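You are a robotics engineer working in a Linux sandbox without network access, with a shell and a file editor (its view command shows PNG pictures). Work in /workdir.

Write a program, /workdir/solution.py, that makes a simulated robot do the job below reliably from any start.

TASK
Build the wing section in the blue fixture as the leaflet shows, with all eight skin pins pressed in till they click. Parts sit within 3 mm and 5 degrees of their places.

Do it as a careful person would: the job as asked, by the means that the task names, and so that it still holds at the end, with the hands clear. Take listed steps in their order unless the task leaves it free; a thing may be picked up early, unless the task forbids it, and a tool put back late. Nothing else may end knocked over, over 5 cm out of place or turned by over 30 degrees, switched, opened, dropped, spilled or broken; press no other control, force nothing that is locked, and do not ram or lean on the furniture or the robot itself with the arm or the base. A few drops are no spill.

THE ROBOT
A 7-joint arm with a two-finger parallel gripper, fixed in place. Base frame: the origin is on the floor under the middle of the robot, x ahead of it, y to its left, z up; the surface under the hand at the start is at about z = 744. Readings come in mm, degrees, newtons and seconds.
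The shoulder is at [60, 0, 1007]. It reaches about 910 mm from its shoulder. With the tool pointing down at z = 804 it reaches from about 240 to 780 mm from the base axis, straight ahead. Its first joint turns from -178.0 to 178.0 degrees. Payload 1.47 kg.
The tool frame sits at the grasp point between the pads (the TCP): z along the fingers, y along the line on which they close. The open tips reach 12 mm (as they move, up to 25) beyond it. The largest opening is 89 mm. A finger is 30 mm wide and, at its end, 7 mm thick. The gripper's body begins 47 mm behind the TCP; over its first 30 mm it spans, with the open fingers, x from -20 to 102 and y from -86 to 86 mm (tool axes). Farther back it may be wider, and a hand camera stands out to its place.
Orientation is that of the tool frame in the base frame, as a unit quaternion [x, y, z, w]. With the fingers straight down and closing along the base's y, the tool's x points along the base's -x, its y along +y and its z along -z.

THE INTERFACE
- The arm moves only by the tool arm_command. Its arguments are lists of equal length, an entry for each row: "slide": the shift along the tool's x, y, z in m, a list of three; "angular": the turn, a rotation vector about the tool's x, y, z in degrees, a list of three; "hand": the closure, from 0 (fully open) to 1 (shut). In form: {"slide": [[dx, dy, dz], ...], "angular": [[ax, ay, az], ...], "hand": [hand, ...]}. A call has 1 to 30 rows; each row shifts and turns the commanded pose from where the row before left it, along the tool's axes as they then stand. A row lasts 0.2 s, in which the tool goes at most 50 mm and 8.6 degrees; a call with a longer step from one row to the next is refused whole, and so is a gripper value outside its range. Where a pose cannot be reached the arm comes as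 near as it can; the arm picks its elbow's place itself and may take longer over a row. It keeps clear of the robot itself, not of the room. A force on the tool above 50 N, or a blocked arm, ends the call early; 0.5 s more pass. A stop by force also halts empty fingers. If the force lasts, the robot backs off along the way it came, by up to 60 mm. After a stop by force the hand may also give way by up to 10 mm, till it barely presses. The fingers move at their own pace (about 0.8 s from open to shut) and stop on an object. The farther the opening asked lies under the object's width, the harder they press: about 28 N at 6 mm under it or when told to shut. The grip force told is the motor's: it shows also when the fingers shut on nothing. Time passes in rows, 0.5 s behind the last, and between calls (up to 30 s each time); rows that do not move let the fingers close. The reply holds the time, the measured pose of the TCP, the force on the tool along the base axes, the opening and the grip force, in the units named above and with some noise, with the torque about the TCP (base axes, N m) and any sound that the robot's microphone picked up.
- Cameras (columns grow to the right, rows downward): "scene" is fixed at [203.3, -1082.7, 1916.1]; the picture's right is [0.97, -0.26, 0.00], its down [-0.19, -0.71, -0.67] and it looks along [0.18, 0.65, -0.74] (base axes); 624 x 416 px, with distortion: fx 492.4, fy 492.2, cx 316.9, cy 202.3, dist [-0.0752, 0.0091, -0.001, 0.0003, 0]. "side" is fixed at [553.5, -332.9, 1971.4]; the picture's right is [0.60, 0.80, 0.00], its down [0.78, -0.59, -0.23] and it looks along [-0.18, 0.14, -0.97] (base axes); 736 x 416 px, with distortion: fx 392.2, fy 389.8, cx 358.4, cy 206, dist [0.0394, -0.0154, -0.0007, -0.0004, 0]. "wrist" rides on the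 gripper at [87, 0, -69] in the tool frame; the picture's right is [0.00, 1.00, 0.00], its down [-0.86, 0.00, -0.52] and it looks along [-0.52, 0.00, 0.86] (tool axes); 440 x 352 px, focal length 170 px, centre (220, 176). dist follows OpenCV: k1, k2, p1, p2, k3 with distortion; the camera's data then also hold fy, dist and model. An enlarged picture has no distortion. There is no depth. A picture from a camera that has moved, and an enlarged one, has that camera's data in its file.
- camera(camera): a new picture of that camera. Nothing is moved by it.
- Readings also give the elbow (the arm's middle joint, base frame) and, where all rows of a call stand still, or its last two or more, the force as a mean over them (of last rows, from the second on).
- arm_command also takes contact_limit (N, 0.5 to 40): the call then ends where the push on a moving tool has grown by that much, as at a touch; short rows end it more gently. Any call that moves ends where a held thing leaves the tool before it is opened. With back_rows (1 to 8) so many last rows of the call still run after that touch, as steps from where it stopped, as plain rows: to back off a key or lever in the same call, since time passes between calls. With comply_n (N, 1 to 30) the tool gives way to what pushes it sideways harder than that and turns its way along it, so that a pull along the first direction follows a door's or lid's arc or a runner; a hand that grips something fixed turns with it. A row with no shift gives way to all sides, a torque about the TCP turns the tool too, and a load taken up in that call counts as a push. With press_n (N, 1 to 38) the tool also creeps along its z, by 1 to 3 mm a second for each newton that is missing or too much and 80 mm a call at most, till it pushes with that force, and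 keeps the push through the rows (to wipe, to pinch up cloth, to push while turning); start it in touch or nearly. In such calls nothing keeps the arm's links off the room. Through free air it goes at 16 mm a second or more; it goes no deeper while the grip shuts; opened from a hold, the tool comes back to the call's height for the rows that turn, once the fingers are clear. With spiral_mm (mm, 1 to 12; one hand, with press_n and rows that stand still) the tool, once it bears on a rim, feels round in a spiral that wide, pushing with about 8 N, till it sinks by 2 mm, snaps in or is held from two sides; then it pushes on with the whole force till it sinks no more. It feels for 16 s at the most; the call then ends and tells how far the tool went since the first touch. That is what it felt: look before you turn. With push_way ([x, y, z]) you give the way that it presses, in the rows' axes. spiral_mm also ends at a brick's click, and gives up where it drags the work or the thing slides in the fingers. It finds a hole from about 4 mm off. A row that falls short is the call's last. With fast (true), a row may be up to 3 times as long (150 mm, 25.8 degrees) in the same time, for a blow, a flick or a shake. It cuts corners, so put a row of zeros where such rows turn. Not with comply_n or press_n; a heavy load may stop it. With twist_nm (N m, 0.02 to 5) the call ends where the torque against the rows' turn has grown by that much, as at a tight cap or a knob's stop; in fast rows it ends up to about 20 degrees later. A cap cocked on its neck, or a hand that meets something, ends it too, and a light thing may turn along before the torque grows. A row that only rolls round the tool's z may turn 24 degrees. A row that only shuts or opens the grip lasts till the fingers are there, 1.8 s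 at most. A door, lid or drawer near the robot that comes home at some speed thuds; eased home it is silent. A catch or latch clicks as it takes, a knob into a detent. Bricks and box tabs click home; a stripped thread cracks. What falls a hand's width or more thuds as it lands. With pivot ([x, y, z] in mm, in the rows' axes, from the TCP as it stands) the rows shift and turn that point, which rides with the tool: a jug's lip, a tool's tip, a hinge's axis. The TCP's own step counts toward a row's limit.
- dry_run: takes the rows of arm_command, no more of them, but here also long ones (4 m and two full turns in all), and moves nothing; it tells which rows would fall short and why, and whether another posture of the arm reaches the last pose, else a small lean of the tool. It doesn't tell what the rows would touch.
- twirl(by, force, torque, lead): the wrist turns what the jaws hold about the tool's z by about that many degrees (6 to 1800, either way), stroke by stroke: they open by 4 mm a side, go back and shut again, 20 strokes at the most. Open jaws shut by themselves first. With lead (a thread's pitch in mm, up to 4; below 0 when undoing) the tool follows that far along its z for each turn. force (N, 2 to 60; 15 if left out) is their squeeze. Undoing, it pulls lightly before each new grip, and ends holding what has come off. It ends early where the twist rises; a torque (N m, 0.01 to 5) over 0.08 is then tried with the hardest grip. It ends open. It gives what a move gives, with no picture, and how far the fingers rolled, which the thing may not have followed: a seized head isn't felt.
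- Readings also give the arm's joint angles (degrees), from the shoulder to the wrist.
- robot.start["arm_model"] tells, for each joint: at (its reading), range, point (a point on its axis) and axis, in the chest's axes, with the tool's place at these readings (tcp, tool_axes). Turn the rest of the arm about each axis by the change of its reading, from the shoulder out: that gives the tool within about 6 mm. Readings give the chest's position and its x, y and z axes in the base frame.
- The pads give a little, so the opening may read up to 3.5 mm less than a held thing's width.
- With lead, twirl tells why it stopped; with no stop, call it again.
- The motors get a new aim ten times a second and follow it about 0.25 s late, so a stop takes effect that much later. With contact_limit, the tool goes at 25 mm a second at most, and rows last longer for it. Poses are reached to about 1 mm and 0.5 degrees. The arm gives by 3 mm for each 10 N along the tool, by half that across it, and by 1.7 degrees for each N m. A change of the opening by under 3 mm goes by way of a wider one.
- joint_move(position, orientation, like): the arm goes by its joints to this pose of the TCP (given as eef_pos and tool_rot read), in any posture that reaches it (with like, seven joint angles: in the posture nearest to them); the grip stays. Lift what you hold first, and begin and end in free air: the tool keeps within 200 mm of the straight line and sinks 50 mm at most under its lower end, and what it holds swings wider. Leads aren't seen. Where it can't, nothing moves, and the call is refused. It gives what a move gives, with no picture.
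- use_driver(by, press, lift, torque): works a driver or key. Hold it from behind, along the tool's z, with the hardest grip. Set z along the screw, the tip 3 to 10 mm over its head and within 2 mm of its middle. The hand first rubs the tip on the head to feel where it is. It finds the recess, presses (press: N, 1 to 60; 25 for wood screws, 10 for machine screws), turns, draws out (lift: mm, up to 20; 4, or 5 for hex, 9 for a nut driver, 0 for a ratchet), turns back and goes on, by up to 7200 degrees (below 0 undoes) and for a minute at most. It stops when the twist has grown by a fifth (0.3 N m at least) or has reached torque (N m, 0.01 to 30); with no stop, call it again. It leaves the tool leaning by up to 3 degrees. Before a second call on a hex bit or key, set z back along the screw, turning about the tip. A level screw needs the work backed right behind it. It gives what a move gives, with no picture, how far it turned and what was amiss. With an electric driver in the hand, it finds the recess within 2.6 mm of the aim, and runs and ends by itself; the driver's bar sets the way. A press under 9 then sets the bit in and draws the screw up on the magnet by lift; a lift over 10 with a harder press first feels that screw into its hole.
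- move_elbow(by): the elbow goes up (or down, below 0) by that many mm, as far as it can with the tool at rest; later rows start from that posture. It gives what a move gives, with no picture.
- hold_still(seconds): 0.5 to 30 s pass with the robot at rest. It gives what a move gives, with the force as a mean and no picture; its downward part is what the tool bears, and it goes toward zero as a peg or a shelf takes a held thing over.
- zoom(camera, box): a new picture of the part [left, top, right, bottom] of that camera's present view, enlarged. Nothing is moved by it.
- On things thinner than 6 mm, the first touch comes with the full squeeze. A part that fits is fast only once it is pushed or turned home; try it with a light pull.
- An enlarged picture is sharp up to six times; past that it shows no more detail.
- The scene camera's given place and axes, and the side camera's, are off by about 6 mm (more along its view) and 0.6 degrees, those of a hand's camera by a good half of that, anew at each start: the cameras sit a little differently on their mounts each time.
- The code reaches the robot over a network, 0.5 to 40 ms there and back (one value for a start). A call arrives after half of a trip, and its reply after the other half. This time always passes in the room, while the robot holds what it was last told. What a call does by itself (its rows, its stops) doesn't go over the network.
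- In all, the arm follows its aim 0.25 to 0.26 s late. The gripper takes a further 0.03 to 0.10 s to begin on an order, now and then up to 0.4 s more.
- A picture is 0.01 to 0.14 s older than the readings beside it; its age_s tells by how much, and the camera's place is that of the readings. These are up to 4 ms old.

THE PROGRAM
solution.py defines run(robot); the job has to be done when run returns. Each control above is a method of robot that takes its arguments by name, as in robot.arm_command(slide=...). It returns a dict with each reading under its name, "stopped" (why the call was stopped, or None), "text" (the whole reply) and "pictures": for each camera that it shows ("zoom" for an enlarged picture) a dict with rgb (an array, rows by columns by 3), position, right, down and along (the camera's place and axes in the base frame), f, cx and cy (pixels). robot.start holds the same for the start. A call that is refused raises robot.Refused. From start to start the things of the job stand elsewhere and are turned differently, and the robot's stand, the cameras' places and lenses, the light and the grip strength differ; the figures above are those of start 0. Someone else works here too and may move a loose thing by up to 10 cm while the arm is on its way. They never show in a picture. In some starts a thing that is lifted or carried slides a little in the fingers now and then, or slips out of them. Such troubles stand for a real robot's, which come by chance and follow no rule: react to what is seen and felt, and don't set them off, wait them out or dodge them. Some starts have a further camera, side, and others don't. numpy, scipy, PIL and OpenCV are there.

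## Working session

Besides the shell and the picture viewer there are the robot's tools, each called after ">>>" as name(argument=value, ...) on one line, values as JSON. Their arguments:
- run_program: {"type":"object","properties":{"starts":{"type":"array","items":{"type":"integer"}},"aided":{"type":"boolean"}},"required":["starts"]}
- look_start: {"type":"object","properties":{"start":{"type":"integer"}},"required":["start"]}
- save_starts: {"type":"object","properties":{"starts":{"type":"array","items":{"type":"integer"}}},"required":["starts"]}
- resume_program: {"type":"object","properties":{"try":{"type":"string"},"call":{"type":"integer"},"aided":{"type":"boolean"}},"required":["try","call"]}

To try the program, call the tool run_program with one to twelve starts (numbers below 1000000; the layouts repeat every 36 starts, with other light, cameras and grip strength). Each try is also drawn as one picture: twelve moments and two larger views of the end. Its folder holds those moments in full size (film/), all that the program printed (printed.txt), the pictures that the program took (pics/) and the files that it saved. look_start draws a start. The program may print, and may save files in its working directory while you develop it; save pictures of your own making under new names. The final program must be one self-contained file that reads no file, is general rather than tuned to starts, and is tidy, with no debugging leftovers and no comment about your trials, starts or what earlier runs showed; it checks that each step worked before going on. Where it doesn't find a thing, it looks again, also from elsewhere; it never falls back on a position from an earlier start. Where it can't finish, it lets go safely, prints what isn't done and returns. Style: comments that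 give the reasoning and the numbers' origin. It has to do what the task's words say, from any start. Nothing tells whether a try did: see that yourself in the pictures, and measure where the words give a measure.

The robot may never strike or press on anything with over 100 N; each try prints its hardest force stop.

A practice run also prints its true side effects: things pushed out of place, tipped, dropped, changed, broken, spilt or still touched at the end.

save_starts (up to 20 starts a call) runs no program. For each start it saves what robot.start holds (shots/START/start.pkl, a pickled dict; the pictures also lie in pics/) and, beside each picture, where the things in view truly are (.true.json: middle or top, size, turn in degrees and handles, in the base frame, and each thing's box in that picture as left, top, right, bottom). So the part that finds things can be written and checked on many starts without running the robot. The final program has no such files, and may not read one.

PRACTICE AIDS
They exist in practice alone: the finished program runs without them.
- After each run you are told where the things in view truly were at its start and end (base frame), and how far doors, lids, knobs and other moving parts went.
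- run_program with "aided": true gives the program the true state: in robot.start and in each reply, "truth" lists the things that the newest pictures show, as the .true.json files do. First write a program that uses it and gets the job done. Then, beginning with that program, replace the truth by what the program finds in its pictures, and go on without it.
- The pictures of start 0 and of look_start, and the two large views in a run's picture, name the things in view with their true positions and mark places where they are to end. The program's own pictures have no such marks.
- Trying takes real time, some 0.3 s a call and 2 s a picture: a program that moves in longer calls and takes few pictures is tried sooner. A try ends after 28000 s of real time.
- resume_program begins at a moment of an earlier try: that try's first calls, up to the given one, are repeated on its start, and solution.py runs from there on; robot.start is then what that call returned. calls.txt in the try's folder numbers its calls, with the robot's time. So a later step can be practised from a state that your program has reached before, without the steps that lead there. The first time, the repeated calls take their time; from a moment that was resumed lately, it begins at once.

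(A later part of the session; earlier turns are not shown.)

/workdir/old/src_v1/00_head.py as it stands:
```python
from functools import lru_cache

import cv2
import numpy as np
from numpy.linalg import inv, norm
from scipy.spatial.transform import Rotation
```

```bash
cd /workdir; cat src/60_job*
```

```text
# ---------------------------------------------------------------- the job

LOOK_HEIGHT = 110  # from this far over its grip the camera sees a whole part
CARRY = 85  # a carried part's underside goes this high over the fixture's plate: 20 over the dowels
TOUCH = 8  # N; ends a descent, well under the 16 N at which a part slides in the fingers
HOME = 4.5  # the guides stop a misplaced part 7 mm or more above its seat; its height in the hand is good to 3
MOST_TRIES, MOST_SETBACKS = 70, 12  # the 18 parts take 18 tries if all goes well
MOST_GRASPS = 7  # a part that has been taken so often is moved about no more
# Where to try next when a part lands on its guides; their chamfers catch about 2 mm.
FEEL = [(0, 0), (0, 0), (1.5, 0), (-1.5, 0), (0, 1.5), (0, -1.5)]


def way_up(T):
    """The steepest way for a hand at T that keeps a part between its open fingers."""
    return unit((0, 0, 1) - T[2, 1] * T[:3, 1])


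class Grasp:
    """A plan for one part: the grip, the opening, the way up from there, and the pose to bring it to."""

    def __init__(self, part, grip, opening, up, run_up, cost):
        self.part, self.grip, self.opening, self.up, self.run_up, self.cost = part, grip, opening, up, run_up, cost
        self.goal = self.purpose = None  # "seat", "stand" (a slot to take it from afresh) or "aside" (on the bench)
        self.outcome = None  # how a part that is put aside will come to rest

    def above(self, distance):
        """The tool's pose on its way to the grip. It comes straight down but for the run-up, which saves reach."""
        slanted = min(distance, self.run_up)
        return pose(slanted * self.up) @ shift(z=distance - slanted) @ self.part.T @ self.grip.start


class Job:
    def __init__(self, robot):
        self.robot = robot
        self.arm = Arm(robot)
        self.scene = Scene(robot, self.arm)
        self.width = 0  # of the held part between the pads
        self.setbacks = 0
        self.blocked = []  # poses that the hand could not get down to

    # ---- getting about

    def travel(self, goal):
        """Go by the joints to a pose in free air, by way of a point further in or higher up if something is in the way."""
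        arm, scene = self.arm, self.scene
        q_goal = arm.posture(goal)
        if q_goal is None:
            raise Setback("a pose is out of reach")
        route = [(goal, q_goal)]
        if scene.bench is not None:
            relief, points = scene.relief(scene.bench, 700), hand_points(np.eye(4), arm.gap)[::3]
            if scene.held:
                points = np.vstack([points, apply(scene.grip, scene.held.kind.shape.points[::2])])

            def room(legs):
                stops = [arm.joints] + [q for _, q in legs]
                return min(relief.room(apply(arm.forward(a + s * (b - a))[0], points), 12)
                           for a, b in zip(stops, stops[1:]) for s in np.linspace(0, 1, 14)[1:-1])

            middle, best = arm.forward((arm.joints + q_goal) / 2)[0], room(route)
            for inward, up in ((0, 50), (80, 20), (80, 90), (160, 40), (160, 140), (100, 220), (220, 240)):
                if best > 8:
                    break
                via = pose(-inward * arm.outward(middle[:3, 3]) + (0, 0, up)) @ middle
                if arm.reaches(via):
                    detour = [(via, arm.posture(via)), (goal, q_goal)]
                    if room(detour) > best:
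                        route, best = detour, room(detour)
            if len(route) > 1 or best < 8: devlog('route', len(route), best)  #DEV
        devdrop(self, 'travel', route)  #DEV
        for T, q in route:
            arm.swing(T, q)
            if arm.stopped:
                raise Setback("stopped on the way: " + arm.stopped)

    def look(self, target, distance, yaw, pitch):
        """Take the camera to a viewpoint, or to the nearest one that the arm reaches with room to spare (if any)."""
        arm, scene = self.arm, self.scene
        T = scene.viewpoint(target, distance, yaw, pitch)
        relief = scene.stand is not None and scene.relief(scene.bench, 700)
        for inward, up in sorted(((i, u) for i in range(-180, 400, 30) for u in (0, 50, 100, 160)), key=norm):
            at = pose(-inward * arm.outward(T[:3, 3]) + (0, 0, up)) @ T
            if arm.reaches(at) and (not relief or relief.room(hand_points(at, arm.gap), 20) > 25):
                return self.travel(at)

    # ---- finding things

    def find_fixture(self):
        """The start's pictures give places to look at; failing those, the camera sweeps the space in front of the robot."""
        scene, arm = self.scene, self.arm
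        views = [View(picture) for picture in self.robot.start["pictures"].values()]
        places = [T[:3, 3] for T in scene.fixture_guesses(views, (400, 0), 650, 2)]
        places = [p for p in places if 250 < norm(p[:2]) < 850]
        places += [apply(turn("z", a), (480, 0, BENCH_Z)) for a in (0, 45, -45, 90, -90)]
        arm.fingers(0)  # shut fingers hide least
        for place in places:
            self.look(place, 420, heading(arm.outward(place)), 12)
            view = scene.picture()
            scene.fixture = scene.confirm_fixture(view, place)
            if scene.fixture is not None:
                return view
        raise GiveUp("the blue fixture is nowhere to be seen")

    def survey(self):
        """Look the bench over from above the stand's top, then the fixture from close by, and list the parts."""
        scene = self.scene
        views = [self.find_fixture()]
        F, yaw = scene.fixture, heading(scene.fixture[:, 0])
        for y in (420, 200, -200, -420):
            self.look(apply(F, (110, y, -12)), 440, yaw, 16)
            views += [scene.picture(), scene.picture(apply(F, [(-180, y, 0), (220, y, 0)]))]
        scene.calibrate(views)
        scene.find_bench(views)
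        scene.find_stand(views)
        for turned, pitch in ((0, 15), (90, -13), (-90, -13), (0, -13)):
            self.look(apply(scene.fixture, (10, 0, 0)), 290, yaw + turned, pitch)
            views.append(scene.picture(apply(scene.fixture, FIXTURE.corners)))
        if scene.calibrate(views) < 0.7:
            raise GiveUp("the fixture doesn't match its pictures well enough to work on")
        scene.find_holders(views)
        scene.find_loose(views)
        for x, y in ((0, -400), (0, 420), (280, -400), (280, 420), (-60, -200), (-60, 200)):
            if scene.missing():
                self.look(apply(F, (x, y, -12)), 400, yaw, 5 + x / 12)
                views += [scene.picture(), scene.picture(apply(F, [(x - 180, y, 0), (x + 180, y, 0)]))]
                scene.find_bench(views)
                scene.find_holders(views)
                scene.find_loose(views)
        if scene.missing():
            raise GiveUp("not found: " + ", ".join(scene.missing()))

    def views_of(self, target, distance, radius):
        """Pictures of a spot from four sides, each some 30 degrees off the vertical where the arm allows."""
        yaw, views = heading(self.arm.outward(target)), []
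        around = target + radius * np.array([(1, 0, 0), (-1, 0, 0), (0, 1, 0), (0, -1, 0)])
        for turned, pitch in ((70, -12), (0, -10), (0, 30), (-70, -12)):
            self.look(target, distance, yaw + turned, pitch)
            views.append(self.scene.picture(around))
        return views

    def overview(self):
        """Pictures that together show each place on the bench at least twice."""
        bench, views = self.scene.bench, []
        for x, y in ((-40, -450), (200, -450), (200, -150), (-40, -150), (-40, 150), (200, 150), (200, 450), (-40, 450)):
            self.look(apply(bench, (x, y, 0)), 400, heading(bench[:, 0]), 5 + x / 12)
            views.append(self.scene.picture())
        return views

    def hunt(self, part):
        """Search for a lost part: where it was last known, then all over the bench; and measure it from close by."""
        scene, kind = self.scene, part.kind
        self.arm.fingers(0)
        radius = 50 if kind is PIN else 150
        for everywhere in (False, True):
            if everywhere:
                score, T = scene.locate(part, self.overview(), scene.extent, 4, [part.T, part.rest])
            else:
                x, y = np.clip(apply(inv(scene.bench), part.middle())[:2], scene.extent[::2], scene.extent[1::2])
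                views = self.views_of(apply(scene.bench, (x, y, 20)), 330, radius + 100)
                score, T = scene.locate(part, views, square(x, y, 240), 3, [part.T, part.rest])
            for leeway in (25, np.inf):  # close-ups that were aimed beside it are taken again
                if score < 0.3:
                    break
                aim = apply(T, kind.middle)
                views = self.views_of(aim, 170 + radius / 2, max(radius, 90))
                score, T = scene.locate(part, views, square(*apply(inv(scene.bench), aim)[:2], radius), 2 if kind is PIN else 3, [T])
                devlog('hunt', kind.name, apply(inv(scene.fixture), T[:3, 3]), T[:3, 2], score); devtruth(self, part, T)  #DEV
                if score > kind.proof and norm(apply(T, kind.middle) - aim) < leeway:
                    part.T, part.lost = T, False
                    if slant(T[:3, 2]) < 0.1 and kind not in (RIB, PIN):
                        part.rest = T
                    return scene.check_neighbours(part, views)
        print(f"A {kind.name} has gone astray and can't be found")
        scene.parts.remove(part)

    # ---- taking a part

    def awkwardness(self, T):
        """A cost for a hand that is tilted, or turned away from the pose with its camera outward."""
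        turned = heading(T[..., 0]) - heading(self.arm.outward(T[..., :3, 3]))
        return slant(-T[..., 2]) / 8 + abs((turned + 180) % 360 - 180) / 200

    def grasps(self, parts, grips):
        """All ways to take one of these parts for which the hand has room and reach, the best first."""
        arm, scene, options, ready = self.arm, self.scene, [], []

        @lru_cache(maxsize=None)
        def relief(part, *up):
            return scene.relief(frame_along(part.middle(), np.array(up)), 300)

        for part in parts:
            if part.askew() or not scene.covered(apply(part.T, part.kind.ridge), scene.strays()):
                starts = part.T @ np.array([grip.start for grip in grips])
                options += [(cost + grip.cost + 3 * part.tried.count(grip.cost), part, grip)
                            for cost, grip, lean in zip(self.awkwardness(starts), grips, slant(-starts[..., 2])) if lean < grip.steepest]
        for cost, part, grip in sorted(options, key=lambda option: option[0]):
            while ready and ready[0].cost <= cost:
                yield ready.pop(0)
            T = part.T @ grip.start
            if not arm.stretches_to(T) or any(norm(offset(T, B)) < 4 for B in self.blocked):
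                continue
            up = unit(np.round(25 * way_up(T)) / 25)  # rounded, so that like grips share a relief
            # (opening to spare, room beside the fingers, cost): a finger's place is good to 1.5 mm.
            for spare, margin, penalty in ((14, 5, 0), (10, 3, 0.5), (7, 2, 1.5), (5, 1, 3.5)):
                opening = min(grip.span + spare, FULL_GAP) if grip.width else 0
                if relief(part, *up).room(hand_points(T, opening), margin) > 0.5:
                    for run_up in (60, 40, 20):
                        grasp = Grasp(part, grip, opening, up, run_up, cost + penalty)
                        if (all(arm.reaches(grasp.above(distance)) for distance in (LOOK_HEIGHT, run_up, 0))
                                and relief(part, 0, 0, 1).room(hand_points(grasp.above(run_up), opening), margin) > 0.5):
                            ready = sorted(ready + [grasp], key=lambda grasp: grasp.cost)
                            break
                    break
        yield from ready

    def targets(self, part, seat):
        """Where a part may be set in upright, as (pose, relief round it, cost, purpose).

        Its seat, unless a stray part lies there; and for a fallen rib the rack's free slots, to be taken afresh from.
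        """
        scene, kind = self.scene, part.kind
        places = [(seat, 0, "seat", scene.strays())]
        if kind is RIB and part.askew():
            places += [(scene.rack @ slot @ way, 3, "stand", scene.parts) for slot in SLOTS for way in (np.eye(4), shift(20) @ turn("z", 180))]
        return [(T, scene.relief(level(T), 260, [part]), cost, purpose) for T, cost, purpose, others in places
                if not scene.covered(apply(T, kind.ridge - (0, 0, kind.top)), [p for p in others if p is not part])]

    def plan(self, targets):
        """The best way to take a part so that the hand also has room at one of that part's targets."""
        arm, best, best_cost = self.arm, None, np.inf
        parts = [part for part in targets if targets[part]]
        for grasp in self.grasps(parts, parts[0].kind.grips) if parts else []:
            if grasp.cost >= best_cost:
                break
            kind = grasp.part.kind
            for (target, relief, extra, purpose), same in product(targets[grasp.part], kind.turns):
                there = target @ same @ grasp.grip.T
                short = self.shortfall(relief, there, grasp.grip.width)
                cost = grasp.cost + extra + (short > 0) + self.awkwardness(there) / 2
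                if short <= kind.early and cost < best_cost and arm.reaches(there) and arm.reaches(shift(z=70) @ there):
                    best, best_cost, grasp.goal, grasp.purpose = grasp, cost, target @ same, purpose
        return best

    def places_for(self, grasp):
        """Where a part might be moved to, near places first: the poses that it passes on the bench, and how it comes to rest."""
        scene, part, kind = self.scene, grasp.part, grasp.part.kind
        if grasp.grip.drag:
            for distance in (30, 60, 100, 150):
                for way in grasp.grip.ways:
                    yield [shift(*(s * way)) @ part.T for s in range(5, distance + 1, 5)], shift(*(distance * way)) @ part.T
            return
        flat = scene.laid_flat(kind, turn("x", 90) if grasp.grip.topple else part.T)
        held = flat = turn("z", -heading(flat[:, kind.axis])) @ shift(*-apply(flat, kind.middle)[:2], -scene.bench[2, 3]) @ flat
        if grasp.grip.topple:  # let go on its top edge and 35 degrees off the vertical, it falls on its side
            edge = shift(y=apply(flat, (0, 0, kind.top))[1])
            held = edge @ turn("x", 55) @ inv(edge) @ flat
        elif kind is RIB and abs(flat[2, 1]) > 0.9:  # on its side: across the rack's teeth, a finger gets under its edge
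            for y, yaw in product((-60, 60, -45, 45, -25, 25, 0), (0, 180)):
                T = scene.rack @ shift(10, y, TEETH_TOP) @ turn("z", yaw) @ flat
                yield [T], T
        elif kind is SPAR and abs(flat[2, 1]) > 0.9:
            # Let go with its middle 6 mm beyond the rack's edge, it tips off, top up: it stands, or leans there at 45 degrees.
< truncated lines 263-347 >
...Come down, grip, and see that the part is between the fingers as planned."""
        arm, scene, part, grip = self.arm, self.scene, grasp.part, grasp.grip
        try:
            part.lost = True  # till it is known to be in the hand
            part.tried.append(grip.cost)
            arm.move(grasp.above(60))
            free = all(arm.move(grasp.above(distance), step=10, contact_limit=TOUCH) for distance in (grasp.run_up, 0))
            if not free and norm(offset(grasp.above(0), arm.T)[:3]) > 2.5:
                self.blocked.append(grasp.above(0))
                raise Setback(f"the fingers met something on the way down to a {part.kind.name}")
            if grip.sink and not arm.stopped:
                arm.move(grasp.above(-grip.sink), step=1, contact_limit=3)
            if not grip.width:  # a poke: the part stays outside the fingers
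                scene.held, scene.grip, self.width = part, inv(grip.T), 0
                return
            # The pads square the part up and centre it; only its shift and tilt between them stay as they were.
            slip = offset(grasp.above(0), arm.T) * (1, 0, 1, 0, 1, 0)
            if grip.span > grip.width:  # slowly, so that the part has time to turn
                arm.fingers(grip.width + 3, rows=round((grip.span - grip.width) / 4))
            arm.fingers(0)
            devlog('grasped', arm.gap, arm.force, slip)  #DEV
            if abs(arm.gap - grip.width) > PAD_GIVE:
                raise Setback(f"the fingers shut to {arm.gap} mm, not on the {part.kind.name}")
            scene.held, scene.grip, self.width = part, inv(grip.T @ nudge(slip)), grip.width
            if self.measure_hold() > (10 if grip.span == grip.width else 25):
                raise Setback(f"the {part.kind.name} does not lie between the fingers as planned")
        except Setback:
            scene.held = None
            arm.fingers(grasp.opening)
            for distance in (grasp.run_up, LOOK_HEIGHT):
                if grasp.above(distance)[2, 3] > arm.aim[2, 3]:
                    arm.move(grasp.above(distance))
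            raise
        part.T, part.lost = arm.T @ scene.grip, False

    def lift(self, grasp):
        arm = self.arm
        arm.move(pose(15 * grasp.up) @ arm.aim, step=8)
        self.check_hold()
        if grasp.part.kind is PIN:
            self.glide(grasp.goal[:3, 3])
        arm.rise(self.climb(arm.aim))
        devdrop(self, 'lift')  #DEV
        self.check_hold()

    def glide(self, toward):
        """Carry the held part low over the bench as far as there is room: a pin that falls from higher up bounces away."""
        arm, scene = self.arm, self.scene
        arm.rise(8, step=8)
        devdrop(self, 'socket')  #DEV
        relief = scene.relief(scene.bench, 700)
        points = np.vstack([hand_points(arm.aim, self.width), apply(arm.aim @ scene.grip, scene.held.kind.shape.points)])[::2]
        line, move = (toward - arm.aim[:3, 3]) * (1, 1, 0), np.zeros(3)
        for s in range(10, int(norm(line)), 10):
            step = s * unit(line)
            if relief.room(points + step, 4 if s < 100 else 35) < 3 or not arm.stretches_to(pose(step) @ arm.aim):
                break
            move = step
        devlog('glide', move, norm(line)); devdrop(self, 'glide', move)  #DEV
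        if not arm.move(pose(move) @ arm.aim, step=30):
            raise Setback("stopped on the way: " + arm.stopped)

    def move_aside(self, grasp):
        """Drag or carry the held part to its goal on the bench."""
        arm, scene, part = self.arm, self.scene, grasp.part
        if grasp.grip.drag:
            arm.move(pose(grasp.goal[:3, 3] - part.T[:3, 3] + (0, 0, 1)) @ arm.aim, step=5, contact_limit=15)
        else:
            self.lift(grasp)
            self.carry_over(grasp.goal)
            arm.move(shift(z=12) @ grasp.goal @ inv(scene.grip), step=12)
            arm.rise(-25, step=3, contact_limit=4)
        self.let_go()
        part.T, part.lost = grasp.outcome, True

    def climb(self, T):
        """How far the tool must rise from T for the held part to clear the work. Pins stand 40 mm over the skin."""
        scene = self.scene
        lowest = min(apply(T @ scene.grip, scene.held.kind.shape.points)[:, 2].min(), hand_points(T, self.width)[:, 2].min())
        return max(15, scene.fixture[2, 3] + CARRY + 20 * (scene.held.kind is PIN) - lowest)

    def holding(self):
        return self.arm.gap > max(self.width - PAD_GIVE, 1.5)

    def check_hold(self):
        if not self.holding():
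            raise Setback(f"the {self.scene.held.kind.name} slipped out of the fingers")

    def measure_hold(self, in_the_open=False):
        """See how the part sits in the fingers, and tell by how many mm that has changed. Among other things it may be hidden."""
        scene, kind, before = self.scene, self.scene.held.kind, self.scene.grip
        self.check_hold()
        grip, score = scene.in_fingers()
        devlog('hold', offset(shift(z=18), grip @ inv(before) @ shift(z=18)), score); devtruth(self, scene.held, self.arm.T @ grip)  #DEV
        if score > kind.proof - 0.15:  # the pads cover some of its edges
            scene.grip = grip
        elif in_the_open:
            raise Setback(f"the {kind.name} can't be made out in the fingers")
        return norm(apply(scene.grip, kind.middle) - apply(before, kind.middle))

    # ---- setting it in

    def carry_over(self, target):
        home = target @ inv(self.scene.grip)
        self.travel(shift(z=self.climb(home)) @ home)
        self.measure_hold(in_the_open=True)

    def lower(self, target):
        """Bring the held part down into its guides, feeling about where it lands on them. Tells whether it got in."""
        arm, scene, kind = self.arm, self.scene, self.scene.held.kind
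        relief = scene.relief(level(target), 260)
        self.carry_over(target)
        arm.snapped = False
        for dx, dy in FEEL:
            home = target @ shift(dx, dy) @ inv(scene.grip)
            short = self.shortfall(relief, home, self.width)
            arm.move(shift(z=kind.lead + 7) @ home, step=12)
            self.check_hold()
            arm.move(shift(z=short or -4) @ home, step=4, contact_limit=TOUCH)
            self.check_hold()
            if kind is PIN and not short and offset(target, arm.T @ scene.grip)[2] < 7:
                for _ in range(2):  # its last 3 mm take about 10 N, and the snap itself may end a push
                    arm.move(shift(z=-8) @ home, step=2, contact_limit=14)
                    devlog('push', offset(target, arm.T @ scene.grip), arm.force, bool(arm.stopped))  #DEV
                    if arm.force[2] > 8:
                        break
            if arm.snapped and kind is PIN:
                return True
            self.measure_hold()
            d = offset(target, arm.T @ scene.grip)
            devlog('in', (dx, dy), d, 'short', short, arm.force, bool(arm.stopped))  #DEV
            if d[2] < min(short, kind.early) + HOME and slant((arm.T @ scene.grip)[:3, 2]) < (10 if kind is PIN else 3):
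                return True
            arm.move(shift(z=kind.lead + 7) @ home, step=6)
            self.measure_hold()
        return False

    def let_go(self):
        arm, scene = self.arm, self.scene
        scene.held.T = arm.T @ scene.grip
        arm.fingers(self.width + 7)
        scene.held = None
        arm.move(pose(30 * way_up(arm.aim)) @ arm.aim, step=8)
        arm.rise(max(15, scene.fixture[2, 3] + 130 - hand_points(arm.aim, arm.gap)[:, 2].min()))

    def press(self, part, point, force):
        """Push down on a point of a part with the shut finger tips. Tells at which height they came to rest."""
        arm = self.arm
        arm.fingers(0)
        poses = [level(part.T) @ turn("z", a) @ fingers_down() for a in (0, 180)]
        T = pose(point - part.T[:3, 3]) @ min(poses, key=self.awkwardness)
        self.travel(shift(z=45) @ T)
        arm.move(shift(z=8) @ T, step=12)
        arm.move(shift(z=-22) @ T, step=3, contact_limit=force)
        devlog('press', offset(T, arm.T), arm.force, bool(arm.stopped))  #DEV
        height = apply(arm.T, (0, 0, tip_depth(0)))[2]
        arm.move(shift(z=70) @ T, step=15)
        return height

    def inspect(self, part, seat):
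        """Look at a part in its seat from aside, where its height shows. Gives its offset, or None if it isn't there."""
        arm, scene, kind = self.arm, self.scene, part.kind
        arm.fingers(0)
        if kind is PIN:
            self.look(apply(seat, kind.middle), 170, heading(arm.outward(seat[:3, 3])), -15)
        else:
            poses = [seat @ turn("z", a) @ shift(0, y, 130) @ fingers_down() for a in (0, 180) for y in (-100, 100)]
            relief = scene.relief(scene.bench, 400)
            poses = [T for T in poses if arm.reaches(T) and relief.room(hand_points(T, 0), 20) > 25]
            self.travel(min(poses, key=lambda T: abs(arm.posture(T) - arm.joints).max()))
        free = (0.7, 0.7, 4, 2, 2, 0) if kind is PIN else (2, 0.5, 5, 1, 3, 0.3)
        part.T, score = scene.measure(part, seat, seat, [scene.portrait(kind, seat)], free, (4, 1, 20, 0, 8, 0))
        d = offset(seat, part.T)
        devlog('seated', kind.name, d, score); devtruth(self, part)  #DEV
        return d if score > kind.proof and norm(d[:2]) < 3 and d[2] > -4 else None

    def push_home(self, part, seat):
        """See that a part that is in its guides is right down, and push it where it is not."""
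        kind, felt = part.kind, np.inf
        for pushes in range(4):
            d = self.inspect(part, seat)
            if d is None:
                break
            part.clicked |= self.arm.snapped
            height = min(d[2], abs(felt) - 0.5)  # by sight or by touch; either is good to about 1 mm
            # A pin that hasn't clicked stands 3 mm high. A pitch of 1 degree lifts the end of a long part by 2 mm.
            if (height < 1 and (part.clicked or pushes > 1)) if kind is PIN else height + 2 * abs(d[4]) < 2.5:
                part.T = part.seat = part.rest = seat
                self.arm.snapped = False
                return
            along = 0 if kind is PIN else np.clip(-20 * d[4], -45, 45)
            point = apply(part.T, (along, 35 * (kind is SKIN), kind.top))
            felt = self.press(part, point, 20 + 5 * pushes if kind is PIN else 15) - seat[2, 3] - kind.top
        part.lost = True
        raise Setback(f"the {kind.name} does not sit in its place")

    def tidy_up(self):
        """After a setback: put a part that is still held back where it was taken, or else note where it fell."""
        arm, part = self.arm, self.scene.held
        if part is None:
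            return
        if self.holding():
            try:
                arm.rise(self.climb(arm.aim))
                self.lower(part.T)
            except Setback as why:
                print(f"It can't be put back: {why}")
        if self.holding():
            arm.rise(-200, step=10, contact_limit=4)  # never let go in the air
        self.let_go()
        part.lost = True

    def fit_in(self, kind, seat):
        """Do the next thing that it takes to fill this seat."""
        scene = self.scene
        for _ in range(3):  # a search may show that a neighbour has moved too
            for part in [p for p in scene.parts if p.lost]:
                self.hunt(part)
        loose = [(p, seat @ same) for p in scene.parts if p.kind is kind and p.seat is None for same in kind.turns]
        if not loose:
            raise GiveUp(f"there is no {kind.name} left")
        part, there = min(loose, key=lambda pair: norm(offset(pair[1], pair[0].T)))
        d = offset(there, part.T)
        if norm(d[:2]) > 3 or slant(part.T[:3, 2]) > 8 or d[2] > kind.lead - 2:  # none stands in the seat's guides yet
            grasp = self.approach(kind, seat)
            for stray in scene.strays():  # it may lean on the part that is taken now
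                stray.lost |= norm(stray.middle() - grasp.part.middle()) < 2.5 * kind.shape.points.max() and stray is not grasp.part
            self.take(grasp)
            if grasp.purpose == "aside":
                return self.move_aside(grasp)
            part, there = grasp.part, grasp.goal
            self.lift(grasp)
            if not self.lower(there):
                if kind is SPAR and len(self.open_seats(SPAR)) == 2:  # till a spar holds them, the ribs can lean
                    self.doubt(RIB)
                raise Setback(f"the {kind.name} won't go into its place")
            self.let_go()
            if grasp.purpose == "stand":
                part.T = part.rest = there
                return
        self.push_home(part, there)

    def doubt(self, kind):
        """Have the seated parts of this kind inspected again."""
        for part in self.scene.parts:
            if part.kind is kind:
                part.seat = None

    def open_seats(self, kind):
        filled = [part.seat[:3, 3] for part in self.scene.parts if part.kind is kind and part.seat is not None]
        seats = [self.scene.fixture @ seat for seat in kind.seats]
        return [seat for seat in seats if not any(norm(seat[:3, 3] - p) < 5 for p in filled)]

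    def build(self):
        """Fill the seats in the leaflet's order. After a setback the layer is checked again before it is covered."""
        self.survey()
        shaken = set()
        for _ in range(MOST_TRIES):
            kind = next((kind for kind in STEPS if self.open_seats(kind) or kind in shaken), None)
            if kind is None:
                return
            if devstop(self, kind): return  #DEV
            if not self.open_seats(kind):
                shaken.remove(kind)
                self.doubt(kind)
            try:
                self.fit_in(kind, self.open_seats(kind)[0])
            except Setback as why:
                print(f"Trying again: {why}")
                devlog('SETBACK', why)  #DEV
                self.setbacks += 1
                self.tidy_up()
                if self.setbacks > MOST_SETBACKS:
                    raise GiveUp("too much has gone wrong") from why
                shaken.add(kind)
        raise GiveUp("the work makes no headway")

    def leave(self):
        """Put down what is still held, and take the hand up and away from the work."""
        self.tidy_up()
        self.arm.rise(80, contact_limit=15)

    def undone(self):
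        seated = [part.kind for part in self.scene.parts if part.seat is not None]
        return [f"{len(kind.seats) - seated.count(kind)} x {kind.name}" for kind in STEPS if seated.count(kind) < len(kind.seats)]


def run(robot):
    job = Job(robot)
    try:
        job.build()
    except (GiveUp, Setback, robot.Refused) as why:
        print(f"Stopping: {why}")
    finally:
        job.leave()
    print("Not in place: " + ", ".join(job.undone()) if job.undone() else "The wing section is built and all eight pins are home.")
```

```bash
cd /workdir; sed -n 260,350p src/60_job.py; cat src/40_arm.py src/00_head.py
```

```text
                yield [T], T
        elif kind is SPAR and abs(flat[2, 1]) > 0.9:
            # Let go with its middle 6 mm beyond the rack's edge, it tips off, top up: it stands, or leans there at 45 degrees.
            held = flat = turn("z", 90 - heading(flat[:, 2])) @ flat
            edges = [scene.rack @ shift(x) @ turn("z", side) @ shift(0, -84, TEETH_TOP)
                     for x in (10, 40, -20, 52, -32) for side in (180, 0)]
            landing = [(x, y, -TEETH_TOP) for x in (-110, 0, 110) for y in range(-60, 0, 6)]
            others = [p for p in scene.parts if p is not part and p.seat is None]
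            for edge in sorted(edges, key=lambda edge: scene.covered(apply(edge, landing), others)):
                yield [edge @ shift(0, -6) @ flat], edge @ turn("x", 45) @ shift(0, -12.4) @ flat
        x0, x1, y0, y1 = scene.extent
        spots = np.random.default_rng(0).uniform((x0, y0, 0, 0), (x1, y1, 360, 500), (20000, 4))  # x, y, heading, luck
        distance = norm(spots[:, :2] - apply(inv(scene.bench), part.middle())[:2], axis=1)
        for x, y, yaw, _ in spots[np.argsort(distance + spots[:, 3])]:
            spot = scene.bench @ shift(x, y) @ turn("z", yaw)
            yield [spot @ held], spot @ flat

    def plan_aside(self, part, targets):
        """For a part that can't be taken as it lies: a way to move it to where it can be, or at least off the fixture."""
        arm, scene, kind, now, fallback = self.arm, self.scene, part.kind, part.T, None
        relief = scene.relief(scene.bench, 700, [part])
        liftable = [grip for grip in kind.handles if not (grip.drag or grip.topple)]
        holds = list(islice(self.grasps([part], kind.handles + (kind.grips if part.askew() else [])), 4))
        for grasp in chain(holds, self.grasps([part], pokes(part, scene.bench))):
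            body = np.vstack([kind.shape.points, hand_points(grasp.grip.T, grasp.opening)])
            trials = 0
            for path, outcome in self.places_for(grasp):
                goal, T = path[-1], path[-1] @ grasp.grip.T
                points = apply(outcome if grasp.grip.topple else goal, kind.shape.points[::3])
                if (relief.room(points, 3 if grasp.grip.drag else 8) < -1 or not scene.on_bench(points, 25)
                        or any(relief.room(apply(S, body), 0) < -1 for S in path)
                        or not (arm.reaches(T) and arm.reaches(shift(z=100) @ T))):
                    continue
                part.T, trials = outcome, trials + 1
                works = self.plan({part: targets}) or (grasp.grip.drag or grasp.grip.topple) and next(self.grasps([part], liftable), None)
                part.T = now
                grasp = copy(grasp)
                grasp.goal, grasp.outcome, grasp.purpose = goal, outcome, "aside"
                if works:
                    return grasp
                fallback = fallback or grasp
                if trials == 60:
                    break
        return fallback if scene.on_fixture(part) else None

    def choose(self, kind, seat):
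        """The next grasp. A stray part goes first where that can be done: more parts round it would only box it in."""
        loose = [p for p in self.scene.parts if p.kind is kind and p.seat is None]
        for askew in (True, False):
            targets = {part: self.targets(part, seat) for part in loose if part.askew() == askew}
            asides = (self.plan_aside(part, targets[part]) for part in targets if len(part.tried) < MOST_GRASPS)
            grasp = self.plan(targets) or next(filter(None, asides), None)
            if grasp:
                return grasp
        raise GiveUp(f"there is no way to take the next {kind.name}")

    @staticmethod
    def shortfall(relief, T, width):
        """How far above the pose T the hand has to stop, to have room for letting go."""
        return max(0, 1.5 - relief.room(hand_points(T, width + 7), 2))

    def approach(self, kind, seat):
        """Choose a grasp, hover over the part and measure it there; it may have been moved since it was last seen."""
        scene = self.scene
        for _ in range(3):
            grasp = self.choose(kind, seat)
            part = grasp.part
            devgrasp(self, grasp)  #DEV
            self.travel(grasp.above(LOOK_HEIGHT))
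            self.arm.fingers(grasp.opening)
            if part.askew():
                free, spread = BARELY, None
            else:
                free = {PIN: (3, 3, 0.3, 1, 1, 0), RIB: (10, 3, 0.3, 1.5, 0.1, 1)}.get(kind, ON_BENCH)
                spread = None if kind in (PIN, RIB) else (60, 10, 0, 0, 0, 3)
            T, score = scene.measure(part, part.T, level(part.T), [scene.portrait(kind, part.T)], free, spread)
            moved = norm(offset(part.T, T)[:3])
            devlog('hover', kind.name, offset(part.T, T), score); devtruth(self, part, T)  #DEV
            if score < kind.proof + (-0.1 if part.askew() else 0.1):
                part.lost = True
                raise Setback(f"a {kind.name} is not where it was")
            part.rest, part.T = part.rest if part.askew() else T, T
            if moved < 3:
                return grasp
        raise Setback(f"the {kind.name}'s place is uncertain")

    def take(self, grasp):
        """Come down, grip, and see that the part is between the fingers as planned."""
        arm, scene, part, grip = self.arm, self.scene, grasp.part, grasp.grip
        try:
            part.lost = True  # till it is known to be in the hand
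# ---------------------------------------------------------------- the arm

FULL_GAP = 88.7  # what the open fingers read
PAD_GIVE = 3.5  # the opening may read this much under a held thing's width


class Setback(Exception):
    """A step went wrong in a way that a fresh look and another try may put right."""


class Arm:
    """The robot's controls in terms of poses.

    The commanded pose (aim) is tracked apart from the measured one: the joints stop up to 0.7 mm to
    either side of it, and feeding that back would only add the errors up.
    """

    def __init__(self, robot):
        self.robot = robot
        start, model = robot.start, robot.start["arm_model"]
        chest = pose(start["chest position"], np.array(start["chest axes"], float).T)
        self.zero, self.limits = np.array(model["at"]), np.array(model["range"])
        self.pivots, self.axes = apply(chest, model["point"]), unit(np.array(model["axis"]) @ chest[:3, :3].T)
        self.home = chest @ pose(model["tcp"], Rotation.from_matrix(np.array(model["tool_axes"]).T).as_matrix())
        self.stretch = norm(self.pivots[3] - self.pivots[1]) + norm(self.pivots[5] - self.pivots[3])  # shoulder to wrist
        wrist = apply(inv(self.home), self.pivots[5])
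        self.wrist_back, self.wrist_aside = -wrist[2], norm(wrist[:2])
        self.snapped = False  # set when the microphone picks up a pin's snap
        self.note(start)
        self.aim, self.closure = self.T, float(np.clip(1 - self.gap / FULL_GAP, 0, 1))

    def note(self, reply):
        self.T = pose(reply["eef_pos"], Rotation.from_quat(reply["tool_rot"]).as_matrix())
        self.force, self.gap = np.array(reply["contact_force"]), reply["finger_gap"]
        self.joints, self.stopped, self.text = np.array(reply["joint angles"]), reply["stopped"], reply["text"]
        self.snapped |= any(line.startswith("heard") and ("snap" in line or "click" in line) for line in self.text.split("\n"))
        devnote(self, reply)  #DEV

    def forward(self, joints):
        """The tool's pose at these joint angles, with each joint's axis and a point on it."""
        turns = Rotation.from_rotvec(self.axes * (joints - self.zero)[:, None], degrees=True).as_matrix()
        T, axes, pivots = np.eye(4), [], []
        for R, axis, pivot in zip(turns, self.axes, self.pivots):
            axes.append(T[:3, :3] @ axis)
            pivots.append(apply(T, pivot))
            T = T @ pose(pivot - R @ pivot, R)
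        return T @ self.home, np.array(axes), np.array(pivots)

    def outward(self, p):
        """The level direction from the first joint to this point."""
        return unit((p - self.pivots[0]) * (1, 1, 0))

    def posture(self, T):
        """Joint angles for a pose with the elbow straight up (third joint at 0), or None if out of reach."""
        azimuth = heading(self.outward(T[:3, 3]))
        q = np.array([azimuth, 0, 0, 80, 0, 80, azimuth - heading(T[:3, 1]) - 90])
        free = [0, 1, 3, 4, 5, 6]
        for _ in range(30):
            at, axes, pivots = self.forward(q)
            error = np.r_[T[:3, 3] - at[:3, 3], 200 * Rotation.from_matrix(T[:3, :3] @ at[:3, :3].T).as_rotvec()]
            if abs(error).max() < 0.5:
                q[6] = (q[6] + 180) % 360 - 180
                return q if self.limits[6, 0] + 6 < q[6] < self.limits[6, 1] - 6 else None
            J = np.c_[np.cross(axes, at[:3, 3] - pivots), 200 * axes].T[:, free]
            step = np.degrees(np.linalg.solve(J.T @ J + 100 * np.eye(6), J.T @ error))
            q[free] += step * min(1, 20 / abs(step).max())
            q[:6] = np.clip(q[:6], self.limits[:6, 0] + 3, self.limits[:6, 1] - 3)
        return None

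    def stretches_to(self, T):
        """Within the arm's length with 12 mm to spare (the model is good to 6), and not folded up against the robot."""
        wrist = apply(T, (0, 0, -self.wrist_back)) - self.pivots[1]
        distance = np.hypot(wrist @ T[:3, 2], norm(wrist @ T[:3, :2]) - self.wrist_aside)
        return wrist @ self.outward(T[:3, 3]) > 170 and distance < self.stretch - 12

    def reaches(self, T):
        return self.stretches_to(T) and self.posture(T) is not None

    def swing(self, T, q):
        """Go by the joints; this also brings the elbow back up and makes the aim exact again."""
        try:
            self.note(self.robot.joint_move(position=T[:3, 3].tolist(), orientation=Rotation.from_matrix(T[:3, :3]).as_quat().tolist(),
                                            like=q.tolist()))
        except self.robot.Refused:
            devlog('REFUSED', T[:3, 3])  #DEV
            self.move(T, contact_limit=15)  # the straight way, by touch
            return
        self.aim = self.T if self.stopped else T

    def move(self, T, step=25.0, **options):
        """Go in a straight line, `step` mm or 5 degrees a row. Tells whether it got there."""
        start, d = self.aim, offset(self.aim, T)
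        if norm(d) < 0.01:
            return True
        n = max(1, int(np.ceil(max(norm(d[:3]) / step, norm(d[3:]) / 5))))
        slide = [(nudge(d * i / n)[:3, :3].T @ d[:3] / n / 1000).tolist() for i in range(n)]
        for i in range(0, n, 30):
            rows = slide[i:i + 30]
            self.note(self.robot.arm_command(slide=rows, angular=[(d[3:] / n).tolist()] * len(rows),
                                             hand=[self.closure] * len(rows), **options))
            if self.stopped:
                break
        if not self.stopped:
            self.aim = T
        elif "row's line" in self.text:  # a touch that was asked for leaves the aim on the line
            line = T[:3, 3] - start[:3, 3]
            self.aim = start @ nudge(d * np.clip((self.T[:3, 3] - start[:3, 3]) @ line / max(line @ line, 1e-9), 0, 1))
        else:
            self.aim = self.T
        return not self.stopped

    def rise(self, dz, **options):
        return self.move(shift(z=dz) @ self.aim, **options)

    def fingers(self, gap, rows=1):
        """Set the opening, in so many steps; 0 grips with full force."""
        before, self.closure = self.closure, float(np.clip(1 - gap / FULL_GAP, 0, 1))
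        if before != self.closure:
            steps = np.linspace(before, self.closure, max(rows, 1) + 1)[1:].tolist()
            self.note(self.robot.arm_command(slide=[[0, 0, 0]] * len(steps), angular=[[0, 0, 0]] * len(steps), hand=steps))

    def wait(self, seconds):
        self.note(self.robot.hold_still(seconds=seconds))
"""Builds the leaflet's wing section in the blue fixture: five ribs, two spars, two stringers, the skin, eight pins.

Everything is located by fitting edge models of the kit to pictures of the hand camera. The camera is calibrated
on the fixture first, so that its errors cancel between the place where a part is taken and its seat. Each part
is measured where it lies and again in the fingers, is lowered by touch, and is inspected before the next one.
A part that was moved or has slipped is searched for and taken as it lies.
"""
from copy import copy
from functools import lru_cache
from itertools import chain, islice, product

import cv2
import numpy as np
from numpy.linalg import inv, norm
from scipy import ndimage
from scipy.spatial.transform import Rotation
```

```bash
cd /workdir; ls runs | tail -20; cat dev/lg.sh; cat dev/devtools.py; ls runs/025_start221; dev/lg.sh 025_start221 "press|push|seated pin" 220
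```

```text
020_start188
020_start192
020_start193
020_start194
020_start195
020_start196
020_start197
020_start198
021_start193
022_start193
023_start193
024_start193
025_start193
025_start196
025_start198
025_start199
025_start221
025_start224
025_start226
025_start260
#!/bin/bash
# usage: lg.sh run_start  [grep -E pattern]
sed -e 's/stopped in row \([0-9]*\): the force on the tool changed.*/STOP/' /workdir/runs/$1/log.txt | grep -E "${2:-.}" | cut -c1-${3:-170}
# ---- dev only
import pickle,re
np.set_printoptions(suppress=True,linewidth=220,precision=2)
DEV=dict(t=0,n=0,f=None,pics=[])
def devlog(*a):
    s=re.sub(r'[ ()\[\]]+|\.(?=[,\]])',' ',' '.join(('%.2f'%x if isinstance(x,float) else str(x)) for x in a).replace('np.float64','').replace('array','')).replace(' ,',',')
    if DEV.get('echo'): print(s); return
    if DEV['f'] is None: DEV['f']=open('log.txt','w')
    DEV['f'].write('%.1f %s\n'%(DEV['t'],s)); DEV['f'].flush()
def devnote(arm,r):
    DEV['t']=r['time_s']; DEV['truth']=r.get('truth')
    skip=('time_s','eef_pos','tool_rot','contact_force','wrist_torque','finger_gap','gripper_force','joint angles','elbow','chest position','chest axes',"joints allow a turn about the tool's z of",'mean force','stops so far')
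    ex=[l for l in r['text'].split('\n') if l.split(':')[0] not in skip and 'as much as was asked' not in l]
    if ex: devlog('   TEXT',ex)
def devpic(scene,view,shot):
    DEV['n']+=1
    if scene.fixture is not None:
        pickle.dump(dict(t=DEV['t'],shot={k:v for k,v in shot.items() if k!='rgb'},T=view.T,tool=view.tool,gap=scene.arm.gap,cast=view.cast,fixture=scene.fixture,rack=scene.rack,bar=scene.bar,stand=scene.stand,
          parts=[(p.kind.name,p.T,p.seat is not None,p is scene.held) for p in scene.parts],grip=scene.grip,mount=scene.mount,eye=scene.eye,bias=scene.bias,n=DEV['n']),open('views.pkl','ab'))
def devtruth(job,part,T=None):
    T=part.T if T is None else T
    L=[t for t in DEV.get('truth') or [] if t['name'].split()[-1].replace('panel','skin')==part.kind.name]
    if L:
        c=apply(T,{'rib':(11.3,0,25),'spar':(0,0,18),'stringer':(0,0,0),'skin':(0,0,14.5),'pin':(0,0,11.5)}[part.kind.name])
        t=min(L,key=lambda t:norm(t['centre']-c)); devlog('      truth-est',T[:3,:3].T@(t['centre']-c),t['yaw'],t['tilt'])
def devgrasp(job,g):
    direct=g.purpose=='seat'
    F=inv(job.scene.fixture); d=offset(g.grip.T,g.grip.start)
    devlog('plan' if direct else str(g.purpose).upper(), g.part.kind.name, apply(F,g.part.T[:3,3]).round(), 'grip', g.grip.T[:3,3].round(), 'z', g.grip.T[:3,2].round(1), 'w', g.grip.width, 'roll', round(norm(d[3:])), 'slant', round(float(slant(-g.above(0)[:3,2]))), 'open', round(g.opening), 'cost', float(g.cost), *(() if direct or g.goal is None else ('drag' if g.grip.drag else 'carry', apply(F,g.goal[:3,3]).round())))
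DROP=dict(p={},most={},n={},last=None,limit=3200)
def devstop(job,kind):
    if DEV['t']>DROP['limit']: print('DEV TIME LIMIT'); return True
    names=[k.name for k in STEPS]
    return DROP['last'] and names.index(kind.name)>names.index(DROP['last'])
def devdrop(job,where,route=None):
    if 'rng' not in DROP: DROP['rng']=np.random.default_rng(int(abs(np.sum(job.robot.start['pictures']['wrist']['rgb'].astype(np.int64))))+DROP.get('salt',0))
    part=job.scene.held
    if part is None or part.kind.name not in DROP['p']: return
    name=part.kind.name
    if DROP['n'].get(name,0)>=DROP['most'].get(name,1): return
    if id(part) in DROP.setdefault('done',[]) or DROP['rng'].random()>DROP['p'][name]*(dict(lift=.3,socket=0,glide=.8,travel=.8)[where] if name=='pin' else 0.6 if where=='lift' else 1): return
    arm=job.arm; DROP['n'][name]=DROP['n'].get(name,0)+1; DROP['done'].append(id(part))
    if where=='socket': return
    if where=='glide': arm.move(pose(route*DROP['rng'].uniform(0,1))@arm.aim,step=30)
    elif route:
        s=DROP['rng'].uniform(.05,1); q=arm.joints+s*(route[0][1]-arm.joints); T=arm.forward(q)[0]; arm.swing(T,q)
    if name in DROP.get('roll',()):
        P=arm.T@job.scene.grip; arm.move(P@turn('x',DROP['rng'].choice([-35,35]))@inv(P)@arm.aim)
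    devlog('DROP',part.kind.name,where,apply(inv(job.scene.fixture),(arm.T@job.scene.grip)[:3,3]).round())
    arm.fingers(job.width+DROP['rng'].uniform(3,8)); arm.wait(0.5); arm.fingers(0); job.check_hold(); raise Setback('injected drop: still held')
calls.txt
film
film.png
log.txt
pics
printed.txt
solution.py
views.pkl
368.2 push 0.49 -0.27 -0.07 -0.01 -0.31 0.11 -5. -0.8 10.1 False
374.3 seated pin 0.16 -0.1 0.06 0.86 0.78 0. 0.80
395.9 push 0.72 -0.09 0.13 -0.08 -0.32 -0. -1.4 -1. 0.9 True
397.6 push 0.41 -0.06 0.13 -0.16 -0.4 0.11 1.6 1.4 -0.3 True
403.3 seated pin 0.23 0.23 0.58 0.3 0.47 -0. 0.85
426.5 push 0.44 -0.12 0.08 0.16 0.07 -0.23 0.5 0.4 0.8 True
428.4 push 0.44 0.02 0.08 0.16 0.07 -0.23 -0.5 -0.8 1.3 True
433.8 seated pin 0.17 0.06 0.03 0.31 0.46 -0. 0.81
457.4 push 0.6 -0.1 0.1 -0.09 -0.06 -0. -0.3 0.4 0.7 True
458.9 push 0.46 -0.1 0. -0.09 -0.06 0.11 -1.3 -1. 0.3 True
464.5 seated pin 0.05 -0.08 0.31 0.43 0.67 0. 0.86
537.0 seated pin 0.19 -0.04 4.11 0.62 -0.21 -0. 0.80
542.4 press 2.18 -1.75 4.1 0.33 0.49 -0.08 0.2 -0.2 1.4 True
545.8 seated pin 0.15 -0.28 -0.19 0.59 -0.91 -0. 0.83
569.0 push -0.12 -0.52 0.45 0.12 0.21 -0.12 -1. -0.6 -1. True
570.5 push -0.15 -0.4 0.45 0.2 0.13 -0.12 -1.1 0.3 -0.4 True
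575.9 seated pin 0.01 -0.05 0.35 0.56 0.53 0. 0.84
754.2 seated pin 0.11 -0.18 3.53 -0.45 -0.02 -0. 0.67
759.9 press 0.38 0.39 3.22 -0.3 0.12 0.08 -0.8 -0.3 1.1 True
763.2 seated pin -0.15 -0.01 0.89 -0.85 -0.64 -0. 0.82
785.6 push 0.04 -0.56 0.28 0. 0.1 -0.24 -1.3 0. 0.7 True
787.3 push -0.03 -0.35 0.28 0. 0.1 -0.24 -0.9 0.2 0.2 True
793.1 seated pin -0.08 -0.15 0.47 1.15 0.77 0. 0.84
795.1 seated pin 0.2 -0.07 0.18 0.18 0.22 -0. 0.83
797.0 seated pin -0.03 -0.29 0.22 0.06 0.24 -0. 0.86
798.7 seated pin 0.14 -0.04 0.05 0.22 0.2 -0. 0.80
800.5 seated pin -0.17 -0.21 0.8 0.26 0.38 -0. 0.86
802.3 seated pin -0.32 0.05 0.14 0.31 -0.62 0. 0.82
804.2 seated pin -0.06 -0.14 0.49 0.49 0.35 0. 0.85
806.1 seated pin -0.12 0.01 0.3 -0.69 -0.46 -0. 0.80
808.0 seated pin -0.23 -0.15 0.45 1.28 0.84 0. 0.84
```

```bash
cd /workdir; cat runs/025_start221/printed.txt; awk '$1>515 && $1<548 || $1>735 && $1<765' runs/025_start221/log.txt | cut -c1-420; head -5 runs/025_start221/calls.txt; grep -n -i "stop" runs/025_start221/calls.txt | head -50 | cut -c1-250
```

```text
Trying again: the stringer slipped out of the fingers
Trying again: the pin slipped out of the fingers
Trying again: the pin slipped out of the fingers
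The wing section is built and all eight pins are home.
518.1 grasped 11.60 0.3 0.1 0.2 -1.53 0. 0.42 -0. -0.12 0. 
518.1 hold -0.12 0.27 0.07 0.02 -0. -0.03 0.80
518.1  truth-est 0.12 -0.15 -0.74 44.00 90
520.1 glide 17.65 88.25 0. 346.28
526.9 hold 0.15 0.06 0.14 -0.03 0.14 0.02 0.65
526.9  truth-est 0.49 -0.06 -0.32 0.00 0
530.8 hold -0.12 -0.07 -0.09 -0. 0.04 0.01 0.65
530.8  truth-est 0.39 0.23 -0.66 0.00 1
530.8 in 0, 0 -0.07 -0.11 4.85 -0.11 0.13 0.14 short 0.64 -1.5 -0.1 0.6 True
537.0 seated pin 0.19 -0.04 4.11 0.62 -0.21 -0. 0.80
537.0  truth-est 0.2 0.31 0.07 0.00 1
542.4  TEXT 'heard: snap', 'stopped in row 9: the force on the tool passed its limit at 50 N the readings are from after the stop ; the commanded pose is now the measured one' 
542.4 press 2.18 -1.75 4.1 0.33 0.49 -0.08 0.2 -0.2 1.4 True
545.8 seated pin 0.15 -0.28 -0.19 0.59 -0.91 -0. 0.83
545.8  truth-est -0.32 -0.16 0.39 0.00 1
545.8 plan pin 54. -457. 8  grip 0. 0. 30  z -0. -0. -1  w 12 roll 0 slant 0 open 26 cost 0.05
545.8 route 2 52.25
736.1 grasped 11.40 -0.1 0.5 0.3 -1.36 -0. 0.79 0. 0.08 0. 
736.1 hold -0.2 0.21 0.12 0.02 -0.07 -0.03 0.72
736.1  truth-est -70.81 -144.4 -162.45 0.00 1
738.1 glide -25.09 86.43 0. 183.96
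741.3 route 2 24.09
744.7 hold 0.08 0.06 0.08 0.05 0.11 -0.04 0.73
744.7  truth-est -33.04 -34.06 -66.16 0.00 1
747.8 hold -0.1 0.01 0.01 0.02 0.05 -0.01 0.78
747.8  truth-est -34.08 -34.36 -4.71 0.00 1
747.8 in 0, 0 0.25 0.12 4.99 0.15 -0.01 0.05 short 1.17 0.2 -0.4 8. False
754.2 seated pin 0.11 -0.18 3.53 -0.45 -0.02 -0. 0.67
754.2  truth-est -33.91 -34.17 -3.59 0.00 1
759.9  TEXT 'heard: snap' 
759.9 press 0.38 0.39 3.22 -0.3 0.12 0.08 -0.8 -0.3 1.1 True
763.2 seated pin -0.15 -0.01 0.89 -0.85 -0.64 -0. 0.82
763.2  truth-est -33.52 -34.44 -0.84 0.00 1
763.2 plan pin 126. -457. 8  grip -3. 3. 32  z 0.1 -0.1 -1. w 12 roll 0 slant 10 open 26 cost 1.32
763.2 route 2 51.53
1 1.8 s arm_command
2 5.0 s joint_move
3 5.0 s camera
4 6.9 s joint_move
5 7.0 s camera
```

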